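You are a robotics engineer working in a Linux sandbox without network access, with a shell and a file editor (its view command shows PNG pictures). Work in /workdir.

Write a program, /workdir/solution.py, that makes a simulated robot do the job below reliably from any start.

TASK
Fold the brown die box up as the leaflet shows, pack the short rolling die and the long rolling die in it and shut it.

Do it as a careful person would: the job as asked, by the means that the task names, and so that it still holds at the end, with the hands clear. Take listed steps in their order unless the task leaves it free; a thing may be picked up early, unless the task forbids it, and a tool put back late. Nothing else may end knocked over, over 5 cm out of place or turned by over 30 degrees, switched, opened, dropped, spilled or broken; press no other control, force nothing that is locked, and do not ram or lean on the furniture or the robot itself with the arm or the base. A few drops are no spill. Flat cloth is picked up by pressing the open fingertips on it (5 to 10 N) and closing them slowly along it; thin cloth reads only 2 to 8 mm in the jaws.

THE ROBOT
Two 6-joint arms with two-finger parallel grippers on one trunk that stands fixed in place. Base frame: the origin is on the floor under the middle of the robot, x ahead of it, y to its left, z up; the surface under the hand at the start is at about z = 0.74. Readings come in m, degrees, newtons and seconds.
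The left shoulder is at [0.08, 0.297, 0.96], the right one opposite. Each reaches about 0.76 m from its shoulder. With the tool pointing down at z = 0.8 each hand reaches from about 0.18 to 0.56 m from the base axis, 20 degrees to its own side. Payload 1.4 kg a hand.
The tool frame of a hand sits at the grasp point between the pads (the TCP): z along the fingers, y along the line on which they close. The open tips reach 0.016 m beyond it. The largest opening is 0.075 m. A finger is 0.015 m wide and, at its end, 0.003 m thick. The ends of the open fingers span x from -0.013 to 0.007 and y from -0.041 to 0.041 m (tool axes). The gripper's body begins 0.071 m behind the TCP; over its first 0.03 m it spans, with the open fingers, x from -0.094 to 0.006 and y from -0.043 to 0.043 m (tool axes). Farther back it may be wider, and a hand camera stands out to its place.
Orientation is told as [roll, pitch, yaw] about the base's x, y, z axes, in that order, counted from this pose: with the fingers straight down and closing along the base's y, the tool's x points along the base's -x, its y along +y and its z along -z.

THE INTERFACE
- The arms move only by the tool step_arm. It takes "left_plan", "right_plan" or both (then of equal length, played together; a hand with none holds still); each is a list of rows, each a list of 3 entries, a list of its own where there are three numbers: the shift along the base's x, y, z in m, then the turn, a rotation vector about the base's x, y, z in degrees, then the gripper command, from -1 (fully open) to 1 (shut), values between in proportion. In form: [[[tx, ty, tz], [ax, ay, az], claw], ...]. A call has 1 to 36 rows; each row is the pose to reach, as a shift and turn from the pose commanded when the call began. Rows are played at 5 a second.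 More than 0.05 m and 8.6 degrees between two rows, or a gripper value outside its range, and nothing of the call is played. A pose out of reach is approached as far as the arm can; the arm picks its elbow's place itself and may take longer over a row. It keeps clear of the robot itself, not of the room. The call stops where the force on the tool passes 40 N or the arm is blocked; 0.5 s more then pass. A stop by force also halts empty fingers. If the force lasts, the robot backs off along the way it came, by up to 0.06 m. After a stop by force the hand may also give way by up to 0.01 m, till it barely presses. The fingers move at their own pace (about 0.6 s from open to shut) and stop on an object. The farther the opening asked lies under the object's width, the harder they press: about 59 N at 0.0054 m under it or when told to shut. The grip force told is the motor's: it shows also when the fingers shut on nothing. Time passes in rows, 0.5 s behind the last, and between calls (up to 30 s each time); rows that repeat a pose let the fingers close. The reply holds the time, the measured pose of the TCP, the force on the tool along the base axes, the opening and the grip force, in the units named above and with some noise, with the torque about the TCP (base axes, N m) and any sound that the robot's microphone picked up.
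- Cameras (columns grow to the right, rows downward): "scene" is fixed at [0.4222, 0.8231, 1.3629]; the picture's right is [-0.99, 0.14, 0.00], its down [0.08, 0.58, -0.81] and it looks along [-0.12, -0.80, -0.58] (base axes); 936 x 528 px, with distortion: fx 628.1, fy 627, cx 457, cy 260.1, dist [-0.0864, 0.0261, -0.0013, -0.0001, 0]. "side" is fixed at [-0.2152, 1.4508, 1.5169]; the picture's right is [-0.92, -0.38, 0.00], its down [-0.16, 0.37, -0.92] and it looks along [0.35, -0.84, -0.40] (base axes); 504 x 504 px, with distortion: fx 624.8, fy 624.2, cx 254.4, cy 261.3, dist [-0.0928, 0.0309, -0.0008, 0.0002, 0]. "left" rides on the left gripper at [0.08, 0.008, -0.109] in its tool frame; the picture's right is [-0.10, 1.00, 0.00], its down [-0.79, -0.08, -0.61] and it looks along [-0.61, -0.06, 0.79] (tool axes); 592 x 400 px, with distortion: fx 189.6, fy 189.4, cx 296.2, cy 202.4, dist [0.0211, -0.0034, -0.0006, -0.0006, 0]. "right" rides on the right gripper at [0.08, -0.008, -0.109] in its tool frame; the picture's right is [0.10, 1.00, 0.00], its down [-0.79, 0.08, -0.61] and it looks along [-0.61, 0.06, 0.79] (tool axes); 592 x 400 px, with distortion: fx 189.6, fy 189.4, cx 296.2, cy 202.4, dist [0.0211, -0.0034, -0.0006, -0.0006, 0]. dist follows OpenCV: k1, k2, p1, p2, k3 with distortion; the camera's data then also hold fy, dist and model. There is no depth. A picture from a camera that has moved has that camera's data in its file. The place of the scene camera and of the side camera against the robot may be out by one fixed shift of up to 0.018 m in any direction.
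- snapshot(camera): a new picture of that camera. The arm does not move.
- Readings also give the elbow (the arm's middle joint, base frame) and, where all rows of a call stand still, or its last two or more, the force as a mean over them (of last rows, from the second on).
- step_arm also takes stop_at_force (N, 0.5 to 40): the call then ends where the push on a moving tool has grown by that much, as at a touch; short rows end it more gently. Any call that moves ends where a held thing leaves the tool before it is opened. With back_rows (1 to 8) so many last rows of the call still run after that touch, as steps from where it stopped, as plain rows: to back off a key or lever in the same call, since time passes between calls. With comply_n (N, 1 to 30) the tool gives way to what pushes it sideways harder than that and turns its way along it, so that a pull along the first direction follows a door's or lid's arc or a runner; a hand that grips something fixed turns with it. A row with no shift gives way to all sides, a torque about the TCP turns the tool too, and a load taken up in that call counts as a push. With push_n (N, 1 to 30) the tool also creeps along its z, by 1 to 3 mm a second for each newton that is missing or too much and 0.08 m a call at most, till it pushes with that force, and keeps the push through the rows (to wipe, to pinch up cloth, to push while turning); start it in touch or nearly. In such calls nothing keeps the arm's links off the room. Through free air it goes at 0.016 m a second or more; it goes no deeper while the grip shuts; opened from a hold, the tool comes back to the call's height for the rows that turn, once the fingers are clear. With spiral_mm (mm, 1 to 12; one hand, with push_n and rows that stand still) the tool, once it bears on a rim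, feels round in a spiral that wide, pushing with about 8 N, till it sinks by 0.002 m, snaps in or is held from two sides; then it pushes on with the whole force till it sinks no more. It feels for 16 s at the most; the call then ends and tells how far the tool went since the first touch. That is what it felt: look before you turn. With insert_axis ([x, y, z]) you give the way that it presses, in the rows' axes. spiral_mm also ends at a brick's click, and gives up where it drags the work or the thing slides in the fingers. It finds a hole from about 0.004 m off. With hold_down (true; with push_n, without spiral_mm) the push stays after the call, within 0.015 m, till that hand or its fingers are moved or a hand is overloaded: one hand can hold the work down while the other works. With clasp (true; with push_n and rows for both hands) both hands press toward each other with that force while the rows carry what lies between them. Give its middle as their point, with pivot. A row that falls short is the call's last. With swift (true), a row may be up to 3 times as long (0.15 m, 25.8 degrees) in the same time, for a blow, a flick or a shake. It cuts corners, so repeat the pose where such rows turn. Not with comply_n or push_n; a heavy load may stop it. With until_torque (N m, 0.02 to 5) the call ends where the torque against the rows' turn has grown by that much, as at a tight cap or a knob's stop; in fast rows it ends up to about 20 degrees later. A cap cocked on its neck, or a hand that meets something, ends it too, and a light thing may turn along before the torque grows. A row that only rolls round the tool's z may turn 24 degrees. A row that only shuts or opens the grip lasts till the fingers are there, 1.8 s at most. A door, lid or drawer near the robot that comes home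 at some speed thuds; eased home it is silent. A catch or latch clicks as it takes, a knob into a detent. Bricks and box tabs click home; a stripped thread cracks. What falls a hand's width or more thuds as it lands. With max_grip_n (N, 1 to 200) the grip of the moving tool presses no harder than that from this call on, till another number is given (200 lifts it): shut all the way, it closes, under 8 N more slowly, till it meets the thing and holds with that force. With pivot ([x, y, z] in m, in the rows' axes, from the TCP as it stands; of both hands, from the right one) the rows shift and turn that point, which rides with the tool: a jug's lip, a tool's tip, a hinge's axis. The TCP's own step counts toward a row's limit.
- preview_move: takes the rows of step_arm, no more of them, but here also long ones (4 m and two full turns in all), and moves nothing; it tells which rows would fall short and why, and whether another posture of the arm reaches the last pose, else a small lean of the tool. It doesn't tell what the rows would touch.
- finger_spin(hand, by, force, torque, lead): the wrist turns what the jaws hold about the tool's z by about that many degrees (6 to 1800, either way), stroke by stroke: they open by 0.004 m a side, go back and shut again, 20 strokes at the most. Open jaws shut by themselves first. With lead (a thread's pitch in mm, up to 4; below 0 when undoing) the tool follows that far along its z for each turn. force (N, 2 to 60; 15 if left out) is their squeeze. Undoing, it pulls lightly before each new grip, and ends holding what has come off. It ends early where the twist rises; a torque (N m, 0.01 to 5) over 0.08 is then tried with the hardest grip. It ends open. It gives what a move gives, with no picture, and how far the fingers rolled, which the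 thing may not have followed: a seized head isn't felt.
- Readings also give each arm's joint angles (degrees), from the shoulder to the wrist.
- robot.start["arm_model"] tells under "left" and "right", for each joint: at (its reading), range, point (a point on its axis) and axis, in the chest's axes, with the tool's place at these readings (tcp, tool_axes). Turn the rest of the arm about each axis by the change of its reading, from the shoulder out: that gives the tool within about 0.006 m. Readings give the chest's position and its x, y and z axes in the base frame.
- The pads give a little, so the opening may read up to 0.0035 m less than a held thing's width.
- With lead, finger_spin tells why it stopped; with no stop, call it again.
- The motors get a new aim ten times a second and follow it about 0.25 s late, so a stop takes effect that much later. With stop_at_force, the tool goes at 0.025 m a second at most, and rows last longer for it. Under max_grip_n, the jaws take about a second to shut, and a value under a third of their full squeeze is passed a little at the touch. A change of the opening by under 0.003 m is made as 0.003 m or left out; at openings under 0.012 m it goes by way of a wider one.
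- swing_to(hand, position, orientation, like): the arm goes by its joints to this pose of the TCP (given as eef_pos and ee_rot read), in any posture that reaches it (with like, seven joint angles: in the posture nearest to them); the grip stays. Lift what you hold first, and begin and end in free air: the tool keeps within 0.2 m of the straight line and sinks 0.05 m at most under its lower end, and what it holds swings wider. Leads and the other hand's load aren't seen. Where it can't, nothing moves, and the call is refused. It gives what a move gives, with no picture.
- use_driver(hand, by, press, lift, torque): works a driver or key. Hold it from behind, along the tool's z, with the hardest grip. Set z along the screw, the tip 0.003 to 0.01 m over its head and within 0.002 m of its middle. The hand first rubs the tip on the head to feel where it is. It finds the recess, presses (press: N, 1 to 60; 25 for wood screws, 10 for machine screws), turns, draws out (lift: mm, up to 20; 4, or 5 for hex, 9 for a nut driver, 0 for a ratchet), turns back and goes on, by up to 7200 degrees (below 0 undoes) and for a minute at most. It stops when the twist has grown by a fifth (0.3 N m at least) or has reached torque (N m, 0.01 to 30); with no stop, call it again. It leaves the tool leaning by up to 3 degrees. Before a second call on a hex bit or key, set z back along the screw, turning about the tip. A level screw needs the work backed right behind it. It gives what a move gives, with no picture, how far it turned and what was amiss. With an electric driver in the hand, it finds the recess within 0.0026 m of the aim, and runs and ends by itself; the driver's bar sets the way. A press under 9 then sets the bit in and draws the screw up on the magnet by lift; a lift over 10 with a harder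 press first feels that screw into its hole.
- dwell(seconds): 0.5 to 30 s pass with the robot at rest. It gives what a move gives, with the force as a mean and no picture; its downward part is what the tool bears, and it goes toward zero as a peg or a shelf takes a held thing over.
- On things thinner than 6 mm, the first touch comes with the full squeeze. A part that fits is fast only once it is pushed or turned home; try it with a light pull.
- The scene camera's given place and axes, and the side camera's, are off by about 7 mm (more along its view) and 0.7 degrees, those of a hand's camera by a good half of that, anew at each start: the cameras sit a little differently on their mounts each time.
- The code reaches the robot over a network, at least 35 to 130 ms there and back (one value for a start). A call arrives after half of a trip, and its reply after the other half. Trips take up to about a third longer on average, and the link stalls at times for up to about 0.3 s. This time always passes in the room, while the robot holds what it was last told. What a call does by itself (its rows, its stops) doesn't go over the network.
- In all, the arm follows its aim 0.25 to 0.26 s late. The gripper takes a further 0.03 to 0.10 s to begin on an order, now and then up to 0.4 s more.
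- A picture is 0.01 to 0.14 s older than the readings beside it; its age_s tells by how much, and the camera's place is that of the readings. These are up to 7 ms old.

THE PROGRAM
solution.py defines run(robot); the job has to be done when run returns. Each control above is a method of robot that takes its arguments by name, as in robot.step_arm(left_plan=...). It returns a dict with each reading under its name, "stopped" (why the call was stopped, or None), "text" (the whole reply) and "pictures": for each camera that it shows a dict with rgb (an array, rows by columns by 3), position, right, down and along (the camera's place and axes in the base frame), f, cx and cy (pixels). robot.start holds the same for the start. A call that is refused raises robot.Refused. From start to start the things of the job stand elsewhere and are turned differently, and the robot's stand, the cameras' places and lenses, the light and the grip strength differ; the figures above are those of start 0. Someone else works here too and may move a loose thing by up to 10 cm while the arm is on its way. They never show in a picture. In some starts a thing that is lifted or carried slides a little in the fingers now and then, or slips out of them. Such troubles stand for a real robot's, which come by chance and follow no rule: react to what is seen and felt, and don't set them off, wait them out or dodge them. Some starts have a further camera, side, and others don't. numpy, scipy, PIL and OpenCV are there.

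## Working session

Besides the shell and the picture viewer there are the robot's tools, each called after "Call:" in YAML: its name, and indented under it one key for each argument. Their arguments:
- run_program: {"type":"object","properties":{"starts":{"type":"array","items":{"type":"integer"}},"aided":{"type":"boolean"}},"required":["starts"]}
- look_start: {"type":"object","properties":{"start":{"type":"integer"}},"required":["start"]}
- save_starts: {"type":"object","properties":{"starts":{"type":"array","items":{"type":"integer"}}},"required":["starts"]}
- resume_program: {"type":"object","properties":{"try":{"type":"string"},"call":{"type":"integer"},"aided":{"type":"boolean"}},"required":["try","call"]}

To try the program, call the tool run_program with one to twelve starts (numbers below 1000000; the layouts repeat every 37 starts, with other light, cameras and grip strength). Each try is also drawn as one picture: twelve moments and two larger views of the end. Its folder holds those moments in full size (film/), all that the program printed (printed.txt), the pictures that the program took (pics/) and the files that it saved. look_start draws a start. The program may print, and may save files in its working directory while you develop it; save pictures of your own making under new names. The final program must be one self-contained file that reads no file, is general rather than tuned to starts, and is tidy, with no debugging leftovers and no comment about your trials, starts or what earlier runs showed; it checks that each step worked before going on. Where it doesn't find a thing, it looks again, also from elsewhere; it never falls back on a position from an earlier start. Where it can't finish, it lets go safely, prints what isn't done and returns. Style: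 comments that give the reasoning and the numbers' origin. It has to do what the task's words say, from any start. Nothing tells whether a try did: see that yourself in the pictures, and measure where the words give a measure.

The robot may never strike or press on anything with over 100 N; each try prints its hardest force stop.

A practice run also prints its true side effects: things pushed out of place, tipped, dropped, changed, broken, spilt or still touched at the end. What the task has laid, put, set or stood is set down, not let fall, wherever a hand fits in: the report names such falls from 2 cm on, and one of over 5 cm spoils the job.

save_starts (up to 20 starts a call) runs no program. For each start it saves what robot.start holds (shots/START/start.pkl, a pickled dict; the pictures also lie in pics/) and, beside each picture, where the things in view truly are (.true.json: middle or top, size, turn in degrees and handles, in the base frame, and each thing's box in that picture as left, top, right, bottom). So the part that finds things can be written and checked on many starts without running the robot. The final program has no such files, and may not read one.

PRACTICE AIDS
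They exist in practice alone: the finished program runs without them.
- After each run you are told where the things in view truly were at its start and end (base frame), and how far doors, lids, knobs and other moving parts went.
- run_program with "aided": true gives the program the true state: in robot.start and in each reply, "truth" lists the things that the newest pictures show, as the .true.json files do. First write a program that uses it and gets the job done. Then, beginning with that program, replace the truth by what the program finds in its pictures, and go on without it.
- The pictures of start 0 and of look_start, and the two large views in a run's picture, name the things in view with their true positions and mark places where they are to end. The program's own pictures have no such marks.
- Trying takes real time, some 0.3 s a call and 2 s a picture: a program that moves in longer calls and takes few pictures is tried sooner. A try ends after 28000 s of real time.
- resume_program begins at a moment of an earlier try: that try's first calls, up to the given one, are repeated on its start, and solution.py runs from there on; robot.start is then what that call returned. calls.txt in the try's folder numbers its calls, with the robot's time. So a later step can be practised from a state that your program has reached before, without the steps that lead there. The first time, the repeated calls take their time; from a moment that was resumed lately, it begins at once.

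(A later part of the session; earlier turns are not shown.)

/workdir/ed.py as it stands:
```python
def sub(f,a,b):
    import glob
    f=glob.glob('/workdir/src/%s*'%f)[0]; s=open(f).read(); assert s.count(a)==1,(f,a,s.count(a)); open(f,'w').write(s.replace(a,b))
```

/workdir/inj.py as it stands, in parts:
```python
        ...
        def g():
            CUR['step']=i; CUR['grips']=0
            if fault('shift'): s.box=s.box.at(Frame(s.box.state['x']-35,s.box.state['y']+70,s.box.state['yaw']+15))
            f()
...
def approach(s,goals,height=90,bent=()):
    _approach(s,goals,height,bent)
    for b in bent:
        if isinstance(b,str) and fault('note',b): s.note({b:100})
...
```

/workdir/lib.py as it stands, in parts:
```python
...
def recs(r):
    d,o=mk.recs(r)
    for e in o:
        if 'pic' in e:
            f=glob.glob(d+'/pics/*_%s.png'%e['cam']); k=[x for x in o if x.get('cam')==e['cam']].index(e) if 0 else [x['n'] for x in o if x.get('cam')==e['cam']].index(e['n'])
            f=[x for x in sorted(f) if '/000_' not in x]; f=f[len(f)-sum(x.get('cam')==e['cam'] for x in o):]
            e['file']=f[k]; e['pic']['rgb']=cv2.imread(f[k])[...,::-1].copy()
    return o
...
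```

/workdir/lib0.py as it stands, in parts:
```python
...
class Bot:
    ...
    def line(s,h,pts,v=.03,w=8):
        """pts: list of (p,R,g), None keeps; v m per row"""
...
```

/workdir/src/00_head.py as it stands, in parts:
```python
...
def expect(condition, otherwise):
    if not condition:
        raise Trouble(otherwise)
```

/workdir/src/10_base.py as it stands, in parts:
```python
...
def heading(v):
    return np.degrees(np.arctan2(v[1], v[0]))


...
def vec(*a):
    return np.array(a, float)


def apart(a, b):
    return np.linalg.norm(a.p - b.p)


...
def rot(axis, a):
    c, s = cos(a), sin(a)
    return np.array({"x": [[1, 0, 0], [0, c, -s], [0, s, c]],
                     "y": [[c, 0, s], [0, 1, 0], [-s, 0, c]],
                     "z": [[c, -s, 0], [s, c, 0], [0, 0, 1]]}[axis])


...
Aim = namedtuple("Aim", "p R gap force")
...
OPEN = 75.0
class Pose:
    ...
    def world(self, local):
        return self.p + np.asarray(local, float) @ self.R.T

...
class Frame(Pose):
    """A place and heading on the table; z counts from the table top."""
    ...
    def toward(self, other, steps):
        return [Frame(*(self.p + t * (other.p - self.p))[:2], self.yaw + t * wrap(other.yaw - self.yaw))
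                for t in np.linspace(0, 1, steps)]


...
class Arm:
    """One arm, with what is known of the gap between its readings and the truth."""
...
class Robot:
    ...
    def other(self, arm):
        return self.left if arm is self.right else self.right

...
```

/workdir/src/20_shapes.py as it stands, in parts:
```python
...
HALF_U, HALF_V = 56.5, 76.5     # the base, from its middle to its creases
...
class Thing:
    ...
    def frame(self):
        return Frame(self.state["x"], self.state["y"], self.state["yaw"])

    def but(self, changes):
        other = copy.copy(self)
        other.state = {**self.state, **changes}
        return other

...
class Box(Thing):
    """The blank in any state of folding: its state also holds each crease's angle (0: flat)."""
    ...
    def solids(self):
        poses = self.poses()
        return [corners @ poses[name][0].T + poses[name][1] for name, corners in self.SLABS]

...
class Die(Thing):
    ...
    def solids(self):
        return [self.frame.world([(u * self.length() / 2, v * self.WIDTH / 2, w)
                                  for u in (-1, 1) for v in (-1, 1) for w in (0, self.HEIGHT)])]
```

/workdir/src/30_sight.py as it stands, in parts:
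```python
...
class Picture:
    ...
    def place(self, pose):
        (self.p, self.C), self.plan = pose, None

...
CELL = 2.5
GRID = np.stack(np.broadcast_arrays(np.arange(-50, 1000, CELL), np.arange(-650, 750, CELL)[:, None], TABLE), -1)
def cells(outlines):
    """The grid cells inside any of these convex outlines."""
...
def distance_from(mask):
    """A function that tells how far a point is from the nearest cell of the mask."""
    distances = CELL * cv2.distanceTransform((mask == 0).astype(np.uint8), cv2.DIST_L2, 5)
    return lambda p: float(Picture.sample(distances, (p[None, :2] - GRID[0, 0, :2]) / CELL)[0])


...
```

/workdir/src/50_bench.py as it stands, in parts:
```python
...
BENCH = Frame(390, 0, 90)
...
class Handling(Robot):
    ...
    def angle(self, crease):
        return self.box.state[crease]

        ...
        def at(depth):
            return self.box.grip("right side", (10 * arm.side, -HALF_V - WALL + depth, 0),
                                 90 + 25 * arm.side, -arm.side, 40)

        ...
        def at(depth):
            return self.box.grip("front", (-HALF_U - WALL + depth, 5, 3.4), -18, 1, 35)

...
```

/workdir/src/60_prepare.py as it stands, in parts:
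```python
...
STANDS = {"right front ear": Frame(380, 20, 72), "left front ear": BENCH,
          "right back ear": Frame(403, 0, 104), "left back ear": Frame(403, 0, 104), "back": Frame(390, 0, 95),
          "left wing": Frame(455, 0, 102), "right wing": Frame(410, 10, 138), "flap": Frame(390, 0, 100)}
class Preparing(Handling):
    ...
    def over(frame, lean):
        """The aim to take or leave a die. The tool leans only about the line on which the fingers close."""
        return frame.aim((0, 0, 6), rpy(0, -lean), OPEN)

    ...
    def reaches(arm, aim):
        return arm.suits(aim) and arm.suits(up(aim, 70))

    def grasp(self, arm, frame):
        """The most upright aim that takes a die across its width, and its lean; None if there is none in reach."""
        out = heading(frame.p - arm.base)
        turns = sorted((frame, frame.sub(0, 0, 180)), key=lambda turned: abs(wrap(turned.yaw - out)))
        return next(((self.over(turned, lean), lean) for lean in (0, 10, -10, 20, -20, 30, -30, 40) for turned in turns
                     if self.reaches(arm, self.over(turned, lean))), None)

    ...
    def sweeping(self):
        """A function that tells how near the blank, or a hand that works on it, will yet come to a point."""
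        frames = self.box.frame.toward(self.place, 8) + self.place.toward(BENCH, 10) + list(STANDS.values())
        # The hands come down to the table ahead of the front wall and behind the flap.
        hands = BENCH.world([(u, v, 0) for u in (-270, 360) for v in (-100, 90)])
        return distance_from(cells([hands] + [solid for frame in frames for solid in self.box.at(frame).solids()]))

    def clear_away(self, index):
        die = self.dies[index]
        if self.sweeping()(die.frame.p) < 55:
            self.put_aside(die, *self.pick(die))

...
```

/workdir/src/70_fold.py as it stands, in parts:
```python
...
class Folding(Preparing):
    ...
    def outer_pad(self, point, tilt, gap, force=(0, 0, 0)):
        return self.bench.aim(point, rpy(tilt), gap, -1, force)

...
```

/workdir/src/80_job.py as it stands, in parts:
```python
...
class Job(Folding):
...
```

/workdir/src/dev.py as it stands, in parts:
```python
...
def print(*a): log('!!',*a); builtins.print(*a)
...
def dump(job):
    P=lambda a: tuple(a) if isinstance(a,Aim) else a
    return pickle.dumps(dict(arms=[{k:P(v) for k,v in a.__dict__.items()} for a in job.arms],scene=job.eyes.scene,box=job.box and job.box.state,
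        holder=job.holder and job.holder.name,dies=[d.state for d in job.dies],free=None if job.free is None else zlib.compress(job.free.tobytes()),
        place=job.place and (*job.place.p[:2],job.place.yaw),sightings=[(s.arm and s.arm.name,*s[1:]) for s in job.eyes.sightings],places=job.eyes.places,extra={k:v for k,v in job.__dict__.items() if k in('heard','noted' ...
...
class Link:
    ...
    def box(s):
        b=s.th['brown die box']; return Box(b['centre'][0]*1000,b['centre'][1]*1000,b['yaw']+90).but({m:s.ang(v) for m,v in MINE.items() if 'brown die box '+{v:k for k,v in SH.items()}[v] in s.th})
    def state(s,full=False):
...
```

```bash
cd /workdir && sed -n 60,260p src/30_sight.py
```

```text
    def shadow(self, points):
        """Where the sight lines through these points meet the table."""
        drop = np.maximum(self.p[2] - points[..., 2:], 10)
        return self.p[:2] + (points[..., :2] - self.p[:2]) * (self.p[2] - TABLE) / drop

    def outline(self, thing, spacing=4.0):
        """Points where the thing should stand out against the table, as weights of its corners, and
        for each a direction along its edge that has the table on the right."""
        solids = thing.solids()
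        corners = np.vstack(solids)
        flat = self.shadow(corners)
        starts = np.cumsum([0] + [len(s) for s in solids])
        rings = [a + cv2.convexHull(flat[a:b].astype(np.float32), returnPoints=False).ravel()
                 for a, b in zip(starts, starts[1:])]
        first, second = np.concatenate(rings), np.concatenate([np.roll(ring, -1) for ring in rings])
        along = flat[second] - flat[first]
        out = along[:, ::-1] * [1, -1] / (np.linalg.norm(along, axis=1)[:, None] + 1e-9)
        counts = (np.linalg.norm(corners[second] - corners[first], axis=1) / spacing - 0.7).astype(int)
        edge = np.repeat(np.arange(len(first)), counts)
        t = np.concatenate([(np.arange(n) + 0.9) / (n + 0.8) for n in counts])
        weights = np.eye(len(corners))[first[edge]] * (1 - t)[:, None] + np.eye(len(corners))[second[edge]] * t[:, None]
        points, keep = weights @ corners, True
        for beyond in 0.3, 3, 6:
            probe = self.shadow(points) + beyond * out[edge]
            depth = probe @ out.T - (flat[first] * out).sum(1)
            keep &= np.maximum.reduceat(depth, np.cumsum([0] + [len(r) for r in rings[:-1]]), axis=1).min(1) > 0
        keep &= (points[:, 2] < self.p[2] - 30) & ((points - self.p) @ self.C[:, 2] > 40)
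        return weights[keep], (corners[second] - corners[first])[edge][keep]

    def edges(self, thing, reach):
        """Look up to `reach` pixels across the outline for the step into green.
        Gives corner weights, edge normals and the edge's pixels."""
        weights, along = self.outline(thing)
        points = weights @ np.vstack(thing.solids())
        pixels = self.project(points)
        tangent = self.project(points + 0.01 * along) - pixels
        normal = tangent[:, ::-1] * [-1, 1] / (np.linalg.norm(tangent, axis=1)[:, None] + 1e-9)
        offsets = np.arange(-reach - 1, reach + 1.1, 0.5)
        profile = self.sample(self.green, pixels[:, None] + offsets[:, None] * normal[:, None])
        slope = profile[:, 2:] - profile[:, :-2]
        i, k = np.arange(len(points)), slope[:, 1:-1].argmax(1) + 1
        a, b, c = slope[i, k - 1], slope[i, k], slope[i, k + 1]
        found = pixels + normal * (offsets[k + 1] + 0.25 * np.clip((a - c) / (a - 2 * b + c - 1e-9), -1, 1))[:, None]
        inside = ((pixels > 6) & (pixels < np.array(self.green.shape[::-1]) - 6)).all(1)
        good = inside & (b >= np.maximum(a, c)) & (b > 0.15 * self.sample(self.green, found + 3 * normal))
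        good &= np.min([self.sample(self.table, found + d * normal) for d in (2.5, 4)], axis=0) > 0.7
        good &= np.max([self.sample(self.card, found - d * normal) for d in (2, 3.5, 5, 7)], axis=0) > 0.7
        return weights[good], normal[good], found[good]

    def spread_out(self, layer, height=0.0, unseen=0.0):
        """A layer of the picture as it falls on the grid at this height over the table."""
        grid = GRID + vec(0, 0, height)
        pixels = self.project(grid).astype(np.float32)
        pixels[(grid - self.p) @ self.C[:, 2] < 20] = -9
        return cv2.remap(layer, pixels, None, cv2.INTER_LINEAR, borderValue=unseen)

    def from_above(self):
        """On the grid: 1 where card is seen, -1 where the table is, else 0."""
        if self.plan is None:
            self.plan = self.spread_out(self.card - self.table)
        return self.plan

    def stencil(self, thing):
        """The grid cells that the thing hides from this camera."""
        return cells(self.shadow(solid) for solid in thing.solids())

    def score(self, thing):
        return float(self.from_above()[self.stencil(thing) > 0].sum())

    def dies(self):
        """Oblongs of a die's size that are neither table nor card. A die's flanks mirror what it lies on,
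        so it is its top that shows."""
        steel = self.spread_out(1 - self.card - self.table, Die.HEIGHT, 1) > 0.5
        steel = cv2.morphologyEx(steel.astype(np.uint8), cv2.MORPH_OPEN, disc(5))
        count, blobs, sizes, _ = cv2.connectedComponentsWithStats(steel)
        found = []
        for i in range(1, count):
            area = sizes[i, cv2.CC_STAT_AREA] * CELL ** 2
            if 1100 < area < 4200:
                points = GRID[blobs == i][:, :2]
                variances, axes = np.linalg.eigh(np.cov(points.T))
                width, length = np.sqrt(12 * variances)
                if 22 < width < 45 and 52 < length < 105 and area > 0.93 * width * length:
                    found.append(Die(*points.mean(0), heading(axes[:, 1]), length))
        return found

    def tip_error(self):
        """Where the camera truly sits against the open fingertips, less where it is told to; None if unclear."""
        p, C = self.arm.mount
        tips, seen = vec((5, -39, 16), (5, 39, 16)), []    # the corners that the camera sees as their points
        across, down = np.arange(-14, 14, 0.25), np.arange(-14, 20, 0.25)
        for x, y in self.project(tips, (p, C)):
            patch = self.sample(self.light, np.stack(np.meshgrid(x + across, y + down), -1))
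            finger, ground = np.percentile(patch[-24:], 15), np.percentile(patch[:48], 30)
            _, blobs = cv2.connectedComponents((patch < (finger + ground) / 2).astype(np.uint8))
            if ground < 1.5 * finger or not blobs[-1].any():
                return None
            mask = blobs == np.bincount(blobs[-1][blobs[-1] > 0]).argmax()
            top = np.argmax(mask.sum(1) >= 4)
            if not 0 < top < len(down) - 8:
                return None
            seen.append((x + across[mask[top + 8]].mean(), y + down[top]))
        best = least_squares(lambda e: (self.project(tips, (p + e, C)) - seen).ravel(), np.zeros(3))
        return best.x if abs(best.fun).max() < 1.5 else None


CELL = 2.5
GRID = np.stack(np.broadcast_arrays(np.arange(-50, 1000, CELL), np.arange(-650, 750, CELL)[:, None], TABLE), -1)


def cells(outlines):
    """The grid cells inside any of these convex outlines."""
    mask = np.zeros(GRID.shape[:2], np.uint8)
    for outline in outlines:
        corners = np.clip((outline[:, :2] - GRID[0, 0, :2]) / CELL, -999, 999)
        cv2.fillConvexPoly(mask, cv2.convexHull((16 * corners).astype(np.int32)), 1, shift=4)
    return mask


def disc(radius):
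    return cv2.getStructuringElement(cv2.MORPH_ELLIPSE, (2 * int(radius / CELL) + 1,) * 2)


def distance_from(mask):
    """A function that tells how far a point is from the nearest cell of the mask."""
    distances = CELL * cv2.distanceTransform((mask == 0).astype(np.uint8), cv2.DIST_L2, 5)
    return lambda p: float(Picture.sample(distances, (p[None, :2] - GRID[0, 0, :2]) / CELL)[0])


def search(pictures, box, yaws, reach):
    """The place within `reach` mm, and the turn, at which the box covers the most card and the least table."""
    best, n = (-np.inf, box), int(reach / CELL)
    maps = [np.pad(picture.from_above(), n) for picture in pictures]
    for yaw in yaws:
        trial, scores = box.but({"yaw": yaw}), np.zeros((2 * n + 1,) * 2, np.float32)
        for picture, plan in zip(pictures, maps):
            mask = picture.stencil(trial).astype(np.float32)
            x, y, w, h = cv2.boundingRect(mask.astype(np.uint8))
            if w:
                window = plan[y:y + h + 2 * n, x:x + w + 2 * n]
                scores += cv2.matchTemplate(window, mask[y:y + h, x:x + w], cv2.TM_CCORR)
        _, score, _, (i, j) = cv2.minMaxLoc(scores)
        if score > best[0]:
            best = score, trial.but({"x": box.state["x"] + CELL * (i - n), "y": box.state["y"] + CELL * (j - n)})
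    return best[1]


Fit = namedtuple("Fit", "thing points strays weight")
NOISE = 0.8     # pixels for each edge point: four times their scatter, since neighbours err together


def fit(pictures, thing, spread, slack, reaches=(10, 6, 4, 2, 2)):
    """Lay the thing's outline on the pictures' edges.

    spread: the entries of its state that may change, and by about how much. slack: how far each camera
    may be off (mm, degrees); the pictures' poses are corrected. The result holds the thing, the numbers
    of edge points that fit and that do not, and the information matrix."""
    names, n = list(spread), len(spread)
    prior = np.r_[list(spread.values()), np.tile(np.repeat(slack, 3), len(pictures))]
    starts = [(picture.p, picture.C) for picture in pictures]

    def unpack(x):
        return (thing.but({name: thing.state[name] + e for name, e in zip(names, x)}),
                [displaced(start, e) for start, e in zip(starts, x[n:].reshape(-1, 6))])

    def misses(x):
        trial, poses = unpack(x)
        corners = np.vstack(trial.solids())
        return np.concatenate([((picture.project(weights @ corners, pose) - found) * normal).sum(1)
                               for picture, pose, (weights, normal, found) in zip(pictures, poses, edges)])

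    x = np.zeros(len(prior))
    for reach in reaches:
        edges = [picture.edges(unpack(x)[0], reach) for picture in pictures]
        miss = misses(x)
        J = np.stack([(misses(x + 1e-3 * e) - miss) * 1e3 for e in np.eye(len(x))], 1)
        step, weight = 0, np.ones(len(miss))
        for _ in range(6):
            H = J.T * weight @ J / NOISE ** 2 + np.diag(prior ** -2.0)
            step = -np.linalg.solve(H, J.T * weight @ miss / NOISE ** 2 + x / prior ** 2)
            weight = 1 / (1 + (4 * (miss + J @ step) / reach) ** 2)
        x = x + step
        for picture, pose in zip(pictures, unpack(x)[1]):
            picture.place(pose)
    close = abs(misses(x)) < 0.9
    return Fit(unpack(x)[0], close.sum(), (~close).sum(), H)


FOCUS = 150.0   # a camera's error is told for the point this far ahead of it: about where the fingertips are


def displaced(pose, error):
    p, C = pose
    turned = turn(error[3:]) @ C
    return p + error[:3] + FOCUS * (C - turned)[:, 2], turned


def displacement(pose, other):
    return np.r_[other[0] - pose[0] + FOCUS * (other[1] - pose[1])[:, 2], rotvec(other[1] @ pose[1].T)]
```

```bash
cd /workdir && cat > aside.py <<'EOF'
from lib import *
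import zlib
def load(run,step=1):
    d,rec=mk.recs(run); r=[r for r in rec if r['step']==step][0]; J=pickle.loads(r['job'])
    j=Job.__new__(Job); j.box=Box(0,0,0).but(J['box']); j.dies=[Die(0,0,0,0).but(v) for v in J['dies']]
    j.free=np.frombuffer(zlib.decompress(J['free']),np.uint8).reshape(GRID.shape[:2]); j.place=Frame(*J['place'])
    A=[]
    for e in J['arms']:
        a=Arm.__new__(Arm); a.__dict__.update(e); a.aim=Aim(*a.aim); A.append(a)
    j.left,j.right=j.arms=A
    return j
def px(p): return tuple(((p[:2]-GRID[0,0,:2])/CELL).round().astype(int).tolist())
def picture(j,marks=()):
    im=np.zeros((*GRID.shape[:2],3),np.uint8); im[j.free>0]=(60,120,60)
    frames = j.box.frame.toward(j.place, 8) + j.place.toward(BENCH, 10) + list(STANDS.values())
    hands = BENCH.world([(u, v, 0) for u in (-270, 360) for v in (-100, 90)])
    sw=cells([hands] + [solid for frame in frames for solid in j.box.at(frame).solids()])
    im[sw>0]+=np.uint8([0,0,70]); im[cells(j.box.solids())>0]=(80,140,200)
    for d in j.dies: im[cells(d.solids())>0]=255
    for x in range(0,1000,100): cv2.line(im,px(vec(x,-650)),px(vec(x,750)),(90,90,90))
    for y in range(-600,750,100): cv2.line(im,px(vec(-50,y)),px(vec(1000,y)),(90,90,90) if y else (200,200,200))
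    for m,c in marks: im[cells(Die(*m.p[:2],m.yaw,75).solids())>0]=c
    return np.ascontiguousarray(im.transpose(1,0,2)[::-1,::-1])
if __name__=='__main__':
    cv2.imwrite('v/aside.png',np.vstack([np.hstack([picture(load(r)) for r in sys.argv[1:]])]))
EOF
python3 aside.py 066_start142 054_start31
```

```text
(no output)
```

View /workdir/v/aside.png

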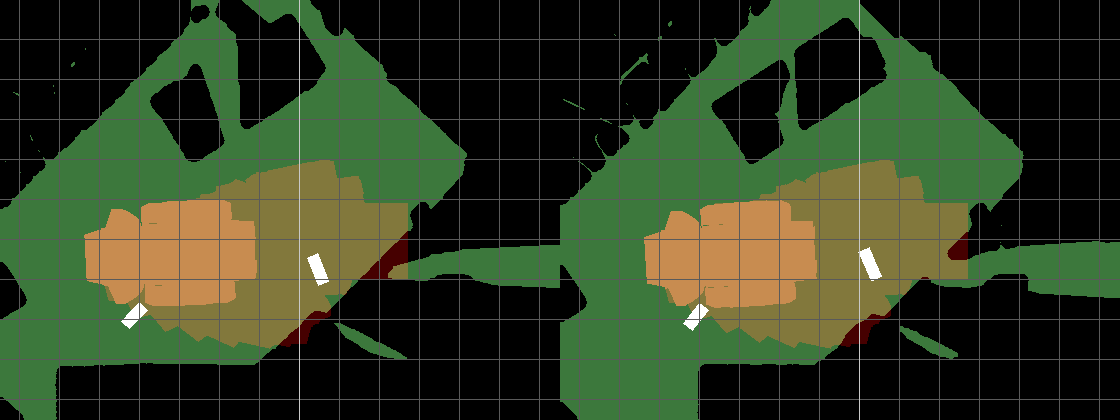

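```bash
cd /workdir && ls -d runs/0[4-6]*/rec.pkl | sed 's/runs.//; s/.rec.pkl//' | awk -F_start '{a[$1]=a[$1]" "$2} END{for(k in a) print k, a[k]}' | sort
cat > aside2.py <<'EOF'
from aside import *
import glob
best={}
for f in sorted(glob.glob('runs/0[4-6]*/rec.pkl')):
    r=f.split('/')[1]; n=int(r.split('start')[1])%37
    try:
        d,rec=mk.recs(r)
        if any(x['step']==1 for x in rec) and rec[0]['n']==1: best[n]=r
    except Exception as e: pass
pickle.dump(best,open('layouts.pkl','wb')); print(best)
EOF
python3 aside2.py
```

```text
040  0 13 18 9
041  9
042  0 13 18 9
043  0
044  0
045  0
046  0
047  13 18 24 31 6 9
048  24
049  18
050  9
051  11 14 17 21 24 25 26 28 29 32 35 8
052  14
053  0 1 2 21 24 3 31 4 5 6 7 8
054  0 1 10 12 13 15 24 31 5 6 8 9
055  53 54 55 56 57 59 60 64 67 70 71 73
057  54
058  57
059  57
060  57
061  54
063  53
066  135 136 137 138 139 140 141 142 143 144 145 146
{0: '054_start0', 13: '054_start13', 18: '055_start55', 9: '054_start9', 24: '066_start135', 31: '066_start142', 6: '054_start6', 11: '051_start11', 14: '051_start14', 17: '055_start54', 21: '053_start21', 25: '066_start136', 26: '066_start137', 28: '066_start139', 29: '066_start140', 32: '066_start143', 35: '066_start146', 8: '054_start8', 1: '054_start1', 2: '053_start2', 3: '053_start3', 4: '053_start4', 5: '054_start5', 7: '053_start7', 10: '054_start10', 12: '054_start12', 15: '054_start15', 16: '055_start53', 19: '055_start56', 20: '055_start57', 22: '055_start59', 23: '055_start60', 27: '066_start138', 30: '066_start141', 34: '066_start145', 36: '055_start73', 33: '066_start144'}
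```

```bash
cd /workdir && cat > aside3.py <<'EOF'
from aside import *
import time
L=pickle.load(open('layouts.pkl','rb')); ims=[]
def one(n):
    j=load(L[n]); out=[]; marks=[]
    j.travel=lambda *a,**k:None; j.check_grip=lambda *a,**k:None; j.lay=lambda *a:None
    def pick(die):
        arm=j.left if die.state['y']>0 else j.right; g=j.grasp(arm,die.frame)
        if not g:
            out.append('drag'); p=die.frame.p+80*rot('z',heading(arm.base-die.frame.p))[:,0]; die.state=die.at(Frame(*p[:2],die.state['yaw'])).state; return pick(die)
        return arm,g[1]
    j.pick=pick; _put=j.put_aside
    def put(die,arm,lean):
        a=die.frame.p[:2].round().astype(int).tolist(); t=time.time(); _put(die,arm,lean); t=time.time()-t; s=die.frame
        clearance, room = j.sweeping(), distance_from((j.free == 0) | cells(j.box.solids())); o=[d for d in j.dies if d is not die][0]
        out.append('%s l%d->%d,%d,%d c%d r%d a%d o%d'%(a,lean,*s.p[:2],s.yaw,clearance(s.p),room(s.p),room(s.p+vec(70,0,0)),apart(s,o.frame))+(' t%.1f'%t)*(t>1)); marks.append((s,(0,255,255)))
    j.put_aside=put; before=[copy.copy(d) for d in j.dies]
    for i in 0,1: j.clear_away(i)
    j.dies=before; im=picture(j,marks)[60:]; cv2.putText(im,str(n),(10,40),0,1.2,(255,255,255),2)
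    return n,' | '.join(out),im
import multiprocessing as mp
with mp.Pool(4) as p: R=p.map(one,sorted(L))
for n,o,_ in R: print(n,o)
ims=[cv2.resize(r[2],None,fx=.5,fy=.5,interpolation=cv2.INTER_AREA) for r in R]; ims+=[ims[0]*0]*(-len(ims)%6)
cv2.imwrite('v/aside.png',np.vstack([np.hstack(ims[i:i+6]) for i in range(0,len(ims),6)]))
EOF
nproc; python3 aside3.py
```

```text
2
0 [379, 359] l0->340,440,0 c80 r161 a129 o648 | [391, -206] l0->340,-420,0 c150 r145 a157 o860
1 [324, 269] l0->340,440,0 c80 r160 a230 o622 | [502, -161] l0->340,-420,0 c150 r152 a166 o860
2 [327, 145] l0->340,440,0 c80 r140 a140 o698 | [470, -246] l0->340,-420,0 c150 r155 a225 o860
3 [304, 320] l0->340,440,0 c80 r160 a128 o774
4 [281, 235] l0->340,440,0 c80 r178 a192 o696 | [252, -251] l0->340,-420,0 c150 r205 a166 o860
5 [330, 206] l0->340,440,0 c80 r127 a120 o753 | [348, -313] l0->340,-420,0 c146 r146 a142 o860
6 [628, 401] l30->400,440,0 c80 r79 a103 o627 | [581, -161] l-10->400,-420,0 c150 r82 a150 o860
7 [378, 249] l0->340,440,0 c80 r112 a170 o797
8 [256, 245] l0->340,440,0 c80 r205 a208 o688 | [374, -248] l0->340,-420,0 c150 r202 a132 o860
9 [253, 81] l-10->340,440,0 c80 r163 a233 o635 | [303, -195] l0->340,-420,0 c150 r102 a116 o860
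10 [387, 154] l0->340,440,0 c80 r84 a136 o775
11 [373, 185] l0->340,440,0 c80 r72 a142 o703 | drag | [526, -224] l0->340,-420,0 c150 r65 a135 o860
12 [385, 108] l0->420,440,0 c80 r71 a80 o752 | [503, -308] l0->360,-420,0 c150 r80 a150 o862
13 [329, 237] l0->340,440,0 c80 r117 a187 o597 | [477, -142] l0->340,-420,0 c150 r111 a155 o860
14 [254, 102] l0->340,440,0 c80 r86 a101 o801
15 [395, 339] l0->340,440,0 c80 r164 a227 o622 | [341, -183] l0->340,-420,0 c150 r147 a155 o860
16 [390, 296] l0->340,440,0 c80 r107 a177 o664 | [428, -219] l0->340,-420,0 c150 r115 a185 o860
17 [527, 263] l10->340,440,0 c80 r182 a195 o644 | [265, -201] l-20->340,-420,0 c150 r190 a120 o860
18 [529, 175] l0->340,440,0 c80 r76 a135 o805
19 
20 [555, 139] l20->340,440,0 c80 r74 a92 o797
21 [285, 253] l0->340,440,0 c80 r197 a196 o522 | [535, -44] l20->340,-380,0 c110 r128 a60 o820
22 [470, 232] l0->340,440,0 c80 r86 a105 o766
23 [402, 241] l0->340,440,0 c80 r70 a140 o720
24 [392, -161] l0->340,-420,0 c150 r97 a115 o844
25 [489, 307] l0->340,440,0 c80 r167 a235 o712 | [349, -273] l0->340,-420,0 c150 r170 a161 o860
26 [451, 308] l0->340,440,0 c80 r117 a152 o691 | [306, -251] l0->340,-420,0 c150 r105 a175 o860
27 [631, 178] l30->360,440,0 c80 r68 a79 o750 | [456, -304] l0->340,-420,0 c150 r72 a142 o860
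28 [573, -157] l0->340,-420,0 c150 r65 a95 o879
29 [410, 345] l0->340,440,0 c80 r115 a160 o617 | [335, -177] l0->340,-420,0 c150 r97 a97 o860
30 [290, 319] l0->340,460,0 c100 r105 a63 o645 | [464, -174] l0->340,-420,0 c150 r115 a145 o880
31 [209, 413] l-30->300,100,0 c0 r10 a12 o148 | [325, -47] l0->540,-260,0 c50 r63 a112 o432
32 [279, 243] l0->340,440,0 c80 r142 a130 o702 | [246, -256] l-10->340,-420,0 c150 r160 a189 o860
33 [466, 394] l0->340,440,0 c80 r115 a150 o663 | [534, -194] l10->340,-420,0 c150 r104 a115 o860
34 [467, 264] l0->340,440,0 c80 r110 a180 o695 | [489, -239] l0->340,-420,0 c150 r112 a182 o860
35 [442, 190] l0->340,440,0 c80 r89 a85 o834
36 [458, 257] l0->340,440,0 c80 r115 a185 o741 | [464, -291] l0->340,-420,0 c150 r112 a182 o860
```

View /workdir/v/aside.png

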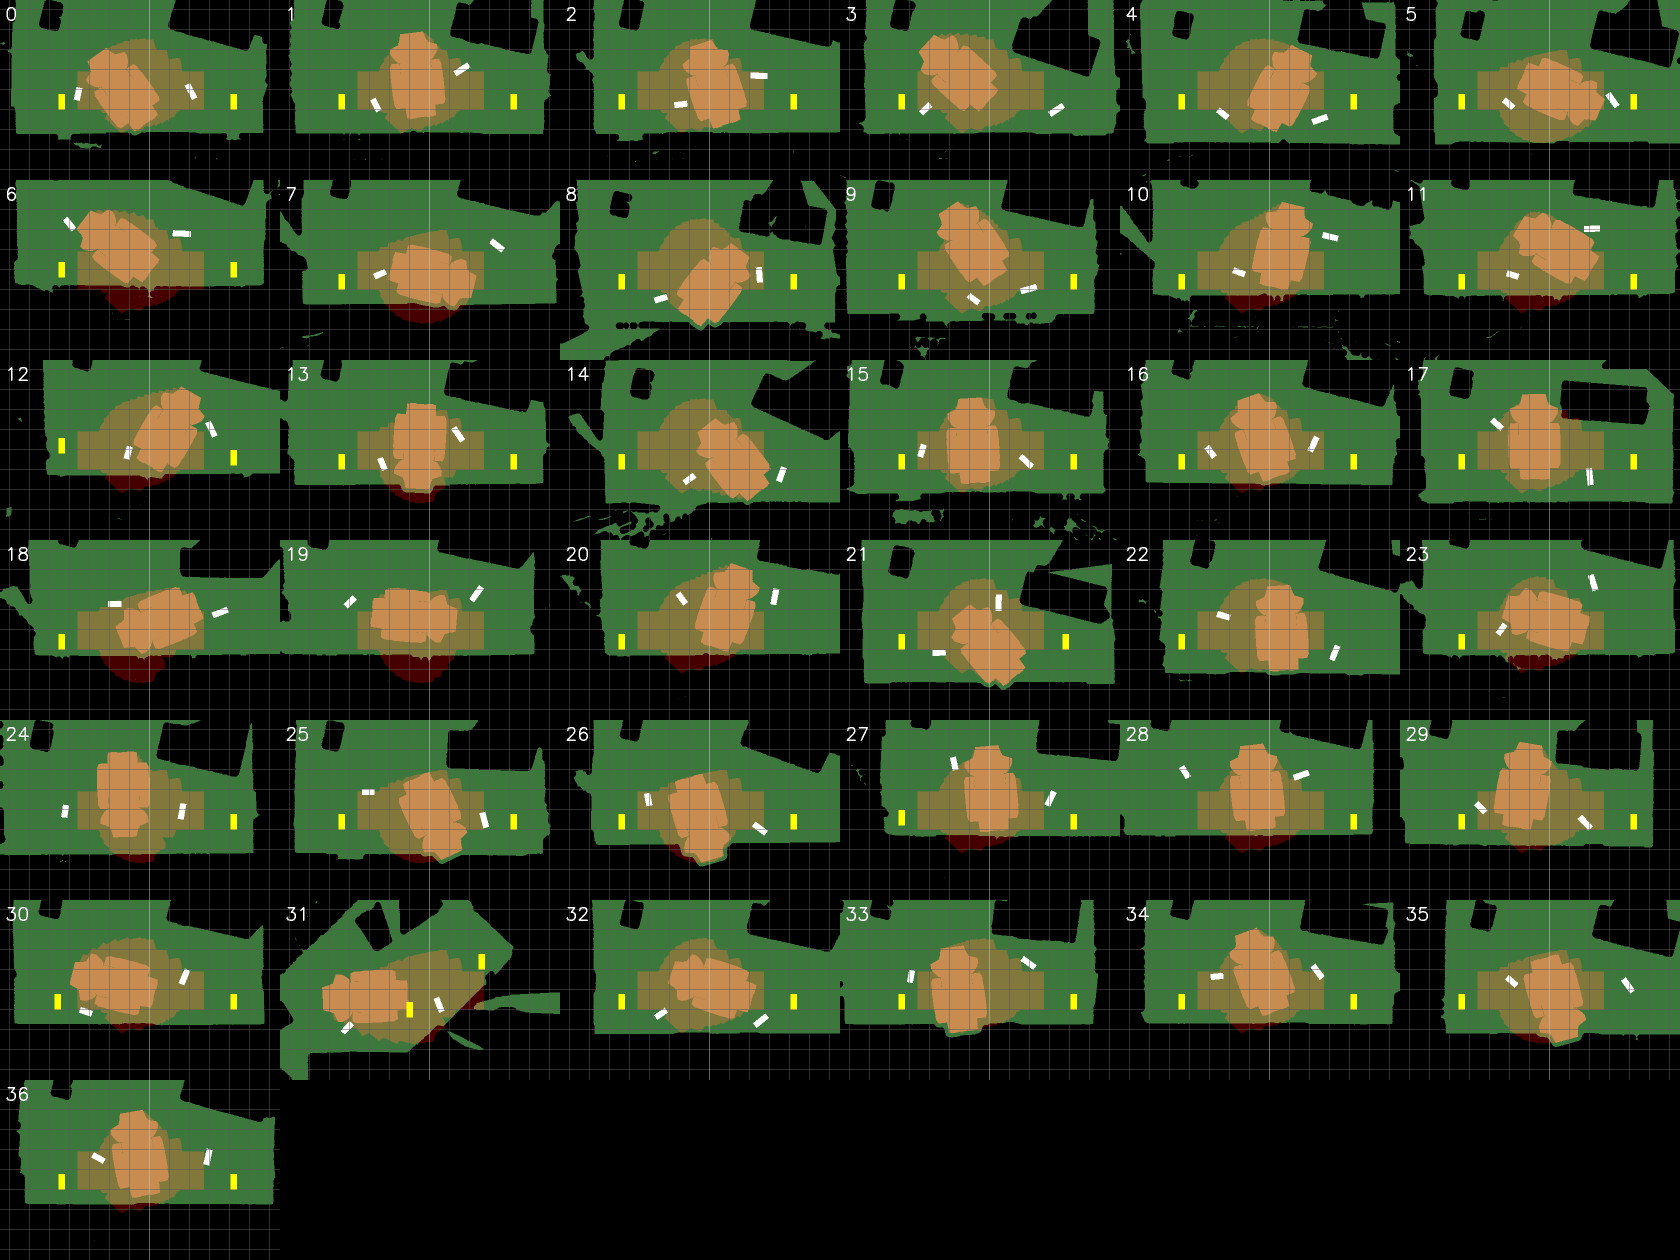

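```bash
cd /workdir && cat ed.py && python3 - <<'EOF'
from ed import sub
sub('60','''            margin = min(clearance(spot.p) - 60, 2 * (room(spot.p) - 60), room(spot.p + vec(70, 0, 0)) - 50,
                         apart(spot, other.frame) - 110, 10)
            return margin - 0.03 * apart(spot, Frame(340, 420 * arm.side, 0))

        spots = sorted((Frame(x, y * arm.side, 0) for x in range(260, 561, 20) for y in range(100, 601, 20)), key=merit)
        spot = next(spot for spot in spots[::-1] if all(self.reaches(arm, self.over(spot, a)) for a in (0, lean)))
''','''            margin = min(clearance(spot.p) - 60, 2 * (room(spot.p) - 60), room(spot.world((70, 0, 0))) - 50,
                         apart(spot, other.frame) - 110, 10)
            return margin - 0.03 * apart(spot, handy) - 0.1 * abs(spot.yaw)

        spots = sorted((Frame(x, y * arm.side, yaw) for x in range(160, 581, 20) for y in range(100, 641, 20)
                        for yaw in range(-90, 91, 45)), key=merit, reverse=True)
        spot = next((spot for spot in spots if all(self.reaches(arm, self.over(spot, a)) for a in (0, lean))), None)
        expect(spot, "there is no place for the die")
''')
sub('60','''        other = next(other for other in self.dies if other is not die)
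''','''        other, handy = next(other for other in self.dies if other is not die), Frame(340, 420 * arm.side, 0)
''')
sub('70','''            self.approach(lambda: [(self.right, self.outer_pad(vec(-5, -HALF_U - 110, 112), 20, OPEN))], height=110,
                          bent=[("front", "top")] + ["inner"] * (self.angle("front") > 41))
''','''            self.approach(lambda: [(self.right, self.outer_pad(vec(-5, -HALF_U - 110, 112), 20, OPEN))], height=110,
                          bent=[("front", "top"), "inner"] if self.angle("front") > 41 else [("front", "top")])
''')
EOF
grep -n '\] \* (\|\] \* [a-z]' src/[0-9]*.py; python3 aside3.py | grep -v "340,440,0 .* 340,-420,0 " 
```

```text
def sub(f,a,b):
    import glob
    f=glob.glob('/workdir/src/%s*'%f)[0]; s=open(f).read(); assert s.count(a)==1,(f,a,s.count(a)); open(f,'w').write(s.replace(a,b))
src/10_base.py:76:        return Aim(self.world(point) - R[:, 1] * finger * gap / 2, R, gap, self.R @ force)
src/10_base.py:171:    x0 = np.cross(across, d[0] * out + vec(0, 0, d[1]))
src/30_sight.py:81:        weights = np.eye(len(corners))[first[edge]] * (1 - t)[:, None] + np.eye(len(corners))[second[edge]] * t[:, None]
src/30_sight.py:85:            depth = probe @ out.T - (flat[first] * out).sum(1)
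src/30_sight.py:99:        profile = self.sample(self.green, pixels[:, None] + offsets[:, None] * normal[:, None])
src/50_bench.py:66:        for reach, turns in [(130, np.arange(-45, 46, 5)), (25, np.arange(-4, 5, 2))] * loose:
src/50_bench.py:68:            guesses += [trial] * (score(trial) > 1.06 * score(guesses[-1]))
src/70_fold.py:110:            self.withdraw(*[arm] * (self.holder is None))
src/80_job.py:11:            self.withdraw(*[self.left] * (self.holder is None))
0 [379, 359] l0->340,440,0 c80 r161 a129 o648 | [391, -206] l0->340,-420,0 c150 r145 a157 o860
1 [324, 269] l0->340,440,0 c80 r160 a230 o622 | [502, -161] l0->340,-420,0 c150 r152 a166 o860
2 [327, 145] l0->340,440,0 c80 r140 a140 o698 | [470, -246] l0->340,-420,0 c150 r155 a225 o860
3 [304, 320] l0->340,440,0 c80 r160 a128 o774
4 [281, 235] l0->340,440,0 c80 r178 a192 o696 | [252, -251] l0->340,-420,0 c150 r205 a166 o860
5 [330, 206] l0->340,440,0 c80 r127 a120 o753 | [348, -313] l0->340,-420,0 c146 r146 a142 o860
6 [628, 401] l30->400,440,0 c80 r79 a103 o627 | [581, -161] l-10->400,-420,0 c150 r82 a150 o860
7 [378, 249] l0->340,440,0 c80 r112 a170 o797
8 [256, 245] l0->340,440,0 c80 r205 a208 o688 | [374, -248] l0->340,-420,0 c150 r202 a132 o860
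9 [253, 81] l-10->340,440,0 c80 r163 a233 o635 | [303, -195] l0->340,-420,0 c150 r102 a116 o860
10 [387, 154] l0->340,440,0 c80 r84 a136 o775
11 [373, 185] l0->340,440,0 c80 r72 a142 o703 | drag | [526, -224] l0->340,-420,0 c150 r65 a135 o860
12 [385, 108] l0->420,440,0 c80 r71 a80 o752 | [503, -308] l0->360,-420,0 c150 r80 a150 o862
13 [329, 237] l0->340,440,0 c80 r117 a187 o597 | [477, -142] l0->340,-420,0 c150 r111 a155 o860
14 [254, 102] l0->340,440,0 c80 r86 a101 o801
15 [395, 339] l0->340,440,0 c80 r164 a227 o622 | [341, -183] l0->340,-420,0 c150 r147 a155 o860
16 [390, 296] l0->340,440,0 c80 r107 a177 o664 | [428, -219] l0->340,-420,0 c150 r115 a185 o860
17 [527, 263] l10->340,440,0 c80 r182 a195 o644 | [265, -201] l-20->340,-420,0 c150 r190 a120 o860
18 [529, 175] l0->340,440,0 c80 r76 a135 o805
19 
20 [555, 139] l20->340,440,0 c80 r74 a92 o797
21 [285, 253] l0->340,440,0 c80 r197 a196 o522 | [535, -44] l20->340,-380,0 c110 r128 a60 o820
22 [470, 232] l0->340,440,0 c80 r86 a105 o766
23 [402, 241] l0->340,440,0 c80 r70 a140 o720
24 [392, -161] l0->340,-420,0 c150 r97 a115 o844
25 [489, 307] l0->340,440,0 c80 r167 a235 o712 | [349, -273] l0->340,-420,0 c150 r170 a161 o860
26 [451, 308] l0->340,440,0 c80 r117 a152 o691 | [306, -251] l0->340,-420,0 c150 r105 a175 o860
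27 [631, 178] l30->360,440,0 c80 r68 a79 o750 | [456, -304] l0->340,-420,0 c150 r72 a142 o860
28 [573, -157] l0->340,-420,0 c150 r65 a95 o879
29 [410, 345] l0->340,440,0 c80 r115 a160 o617 | [335, -177] l0->340,-420,0 c150 r97 a97 o860
30 [290, 319] l0->340,460,0 c100 r105 a63 o645 | [464, -174] l0->340,-420,0 c150 r115 a145 o880
31 [209, 413] l-30->400,640,-45 c103 r103 a75 o690 | [325, -47] l0->560,-300,45 c75 r67 a70 o953
32 [279, 243] l0->340,440,0 c80 r142 a130 o702 | [246, -256] l-10->340,-420,0 c150 r160 a189 o860
33 [466, 394] l0->340,440,0 c80 r115 a150 o663 | [534, -194] l10->340,-420,0 c150 r104 a115 o860
34 [467, 264] l0->340,440,0 c80 r110 a180 o695 | [489, -239] l0->340,-420,0 c150 r112 a182 o860
35 [442, 190] l0->340,440,0 c80 r89 a85 o834
36 [458, 257] l0->340,440,0 c80 r115 a185 o741 | [464, -291] l0->340,-420,0 c150 r112 a182 o860
```

```bash
cd /workdir && sed -n '/^# 9/,/^# 10/p' runs/066_start140/log.txt | cut -c1-220; echo ------; sed -n '/^# 7/,/^# 8/p' runs/066_start145/log.txt | cut -c1-200
```

```text
# 9 raise and lock the front wall t=466
201 travel:2 
   look 353/8 I-5 Lf-5
204 travel:2 
   look 341/26 y+5 I-5 Lf-5
207 hold_tray:7 
208 press:1 l1,0,5 
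209 curl_front:29 
210 clamp:3 g2.0 F=6 T=24
211 lift:2 g2.0 F=58 T=9 I=-7
212 lift:3 @=393,-9,0,90,0
213 lift:5 F=31 T=15 I=-1
214 curl_front:32 
215 curl_front:33 
216 curl_front:33 
217 curl_front:33 
218 clamp:3 g2.4 T=8
219 curl_front:35 r3,-5,10 g2.4 F=12 T=97 I=8
220 curl_front:37 T=99
221 curl_front:38 r2,-5,1 g2.4 F=0 T=69 I=2
222 lift:2 r3,2,5 g2.4 F=65 T=47 I=0
223 lift:3 
224 lift:5 r-1,-4,-2 F=35 T=58
225 curl_front:40 
   curled =90 Lb=-1 Rb=-1 F=35 T=58 I=-1 B=0 Lid=0 Lw=0 Rw=0
228 roll_front:27 Lf=100 Rf=102 F=92 T=52
229 roll_front:29 r3,-9,13 Ls=84 Rs=84 Lf=102 I=42
230 roll_front:34 r3,-9,13 T=54
231 roll_front:34 r3,-8,9 Lf=100 Rf=100 T=46 I=61
232 roll_front:34 r-8,-8,-23 Ls=89 Rs=89 Lf=89 Rf=89 F=87 T=86 I=50 @=393,-16,0,90,0 row 2 (right hand): the force on the tool passed its limit at 40 N (the readings are from after the stop)
!! Could not raise and lock the front wall: stopped in row 2 (right hand): the force on the tool passed its limit at 40 N (the readings are from after the stop); the commanded pose is now the measured one.
233 free:8 r2,5,2 Ls=84 Rs=83 F=70 T=58 I=30
234 free:10 r-3,-2,-4 F=62
235 travel:2 F=51
236 regain:3 
237 travel:2 
238 rest:4 
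239 release:4 
240 travel:2 
241 regain:3 
242 travel:2 
243 rest:4 
# 9 raise and lock the front wall t=559
244 travel:2 
   look 432/2*432/2*432/3*395/4*429/5 y+5 r[1,1,2]
247 travel:2 
   look 376/17 y+5
250 hold_tray:7 
251 press:1 l0,0,4 
252 roll_front:27 Lf=96 Rf=98 F=91 T=53
253 roll_front:29 r-6,-3,-15 Ls=89 Rs=89 Lf=89 Rf=89 F=88 T=86 I=48
254 roll_front:35 r-5,-5,-14 T=89 I=64
255 lock_front:12 r-6,7,-2 g22.0 T=83 I=83 row 11 (right hand): the held thing left the tool
256 lock_front:12 l3,-2,5 r-4,0,-1 g8.4 F=90 T=70 I=110
257 lock_front:14 
258 ease:2 
259 lock_front:20 r-1,-4,-4 
260 lock_front:21 g8.8 T=74 I=106
261 lock_front:25 r-1,0,17 g8.8 T=80 I=100 heard: click, click
262 lock_front:26 r1,0,19 g8.8 
263 ease:2 
264 lock_front:28 I=98
265 free:8 
266 free:10 
267 travel:2 
268 regain:3 
269 travel:2 
270 rest:4 
271 release:4 
272 travel:2 
273 regain:3 
274 travel:2 
275 rest:4 
# 10 fold in the far back ear t=621
------
# 7 fold in the near front ear t=311
143 release:4 
144 travel:2 
145 travel:2 r2,0,4 
   look 342/32 x+5 y+3 Rf-5
148 clamp:3 r-1,-3,-4 g2.0 Rs=84
149 carry:5 g2.0 @=379,-3,1,90,0
150 release:7 r0,-1,4 
   look 305/35 x+11 y+5 Rf-5 r[-1,-1,-3]
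153 travel:2 
154 travel:2 
   look 394/36*394/36*394/36*392/37 x+5 Rf-5
157 hold_tray:7 
158 press:1 l-1,-4,5 @=381,-5,0,90,0
159 travel:2 
   look 323/38 Rf-5
162 travel:2 
163 fold_ear:30 Ls=100 Lf=10
164 fold_ear:30 r-14,-5,-7 
165 fold_ear:32 
166 fold_ear:33 Ls=82 @=383,-5,0,91,0
167 travel:2 
   look 331/36*319/35*315/35*331/36 
!! Could not fold in the near front ear: the left front ear stands at only 10 degrees.
170 free:8 
171 free:10 
172 travel:2 r2,-1,6 
173 travel:2 
174 rest:4 
175 release:4 
176 travel:2 
177 travel:2 
178 rest:4 
# 7 fold in the near front ear t=401
179 travel:2 l-1,-2,-5 
   look 408/41 x+4
182 hold_tray:7 
183 press:1 l-3,-4,6 
184 travel:2 
   look 325/31 
187 travel:2 
188 fold_ear:30 Lf=147
189 fold_ear:30 Lf=154
190 fold_ear:32 
191 fold_ear:33 Ls=78 Lf=90
192 travel:2 
   look 335/42 Ls+5
# 8 lift the inner wall t=442
```

```bash
cd /workdir && python3 - <<'EOF'
from ed import sub
sub('60','range(100, 641, 20)','range(100, 601, 20)')
EOF
python3 aside3.py | grep "^31"; grep -B22 -A22 "!! Could not" runs/066_start138/log.txt | sed -n '1,200p' | cut -c1-200 | grep -B24 -A16 "back wall stands"; echo -----; sed -n '/^# 1 /,/^# 2 /p' runs/066_start137/log.txt | cut -c1-200
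```

```text
31 [209, 413] l-30->540,500,-90 c70 r70 a71 o587 | [325, -47] l0->560,-300,45 c75 r67 a70 o800
   look 285/8 x+3 Rb-5
# 11 fold in the near back ear t=551
233 travel:2 
   look 280/10 Rb-5
236 travel:2 
237 fold_ear:30 Lb=144
238 fold_ear:30 Lb=151
239 fold_ear:32 
240 fold_ear:33 Lb=89
241 travel:2 
   look 300/7 x+3 Rb-5
# 12 raise the back wall t=578
244 carry:5 r-4,-1,-2 g8.5 @=385,0,1,95,0
245 travel:2 
   look 310/15 Rb-5 l[0,0,3]
248 raise_back:9 g8.5 @=385,-1,7,95,6
249 raise_back:13 l6,3,12 I=100 B=32 Lid=9 @=389,-22,2,93,2
250 raise_back:17 l0,-8,9 r-5,-9,-3 g8.7 B=90 Lid=0 @=385,-7,0,94,0
251 raise_back:19 
252 raise_back:20 r-4,-7,-2 g8.7 B=46
253 travel:2 
   look 305/10*305/10*305/10*304/11*232/19*305/11*296/0 x+3 B-14 Lid+21 Rb-5
!! Could not raise the back wall: the back wall stands at only 32 degrees.
256 free:8 
257 free:10 
258 travel:2 
259 travel:2 @=385,-5,0,94,0
260 rest:4 
261 release:7 I=97
262 travel:2 
263 travel:2 
264 rest:4 
# 12 raise the back wall t=632
265 travel:2 
   look 498/59 B-14 Lid+22 Rb-5
269 travel:2 
   look 259/22 x+4 B-14 Lid+22 Rb-5
272 clamp:3 g8.5 T=83
273 clamp_front:8 g8.5 
-----
# 1 move the short die aside t=36
20 travel:2 
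   die short -1,+4 +0 L60
22 travel:2 short=473,261,0,23,0
23 clamp:3 l-3,-2,-4 short=473,263,0,22,0
!! Could not move the short die aside: the left hand holds 0.0 mm, not 28.
24 free:8 l-3,-2,-4 
25 free:10 
26 travel:2 
27 travel:2 
28 rest:4 
29 free:8 
30 free:10 
31 travel:2 
32 travel:2 
33 rest:4 
# 1 move the short die aside t=60
34 travel:2 
   die short -1,+5 -1 L60
36 travel:2 
   die short -1,+4 -1 L60
38 travel:2 
39 clamp:3 g27.5 
40 pick:25 l-3,0,-7 g27.5 short=473,264,25,22,0
41 travel:2 l-5,2,-5 g27.5 short=342,438,21,0,1
42 lay:3 g27.5 short=345,433,1,0,1
43 lay:4 g28.1 
44 lay:5 
45 lay:6 
# 2 move the long die aside t=80
```

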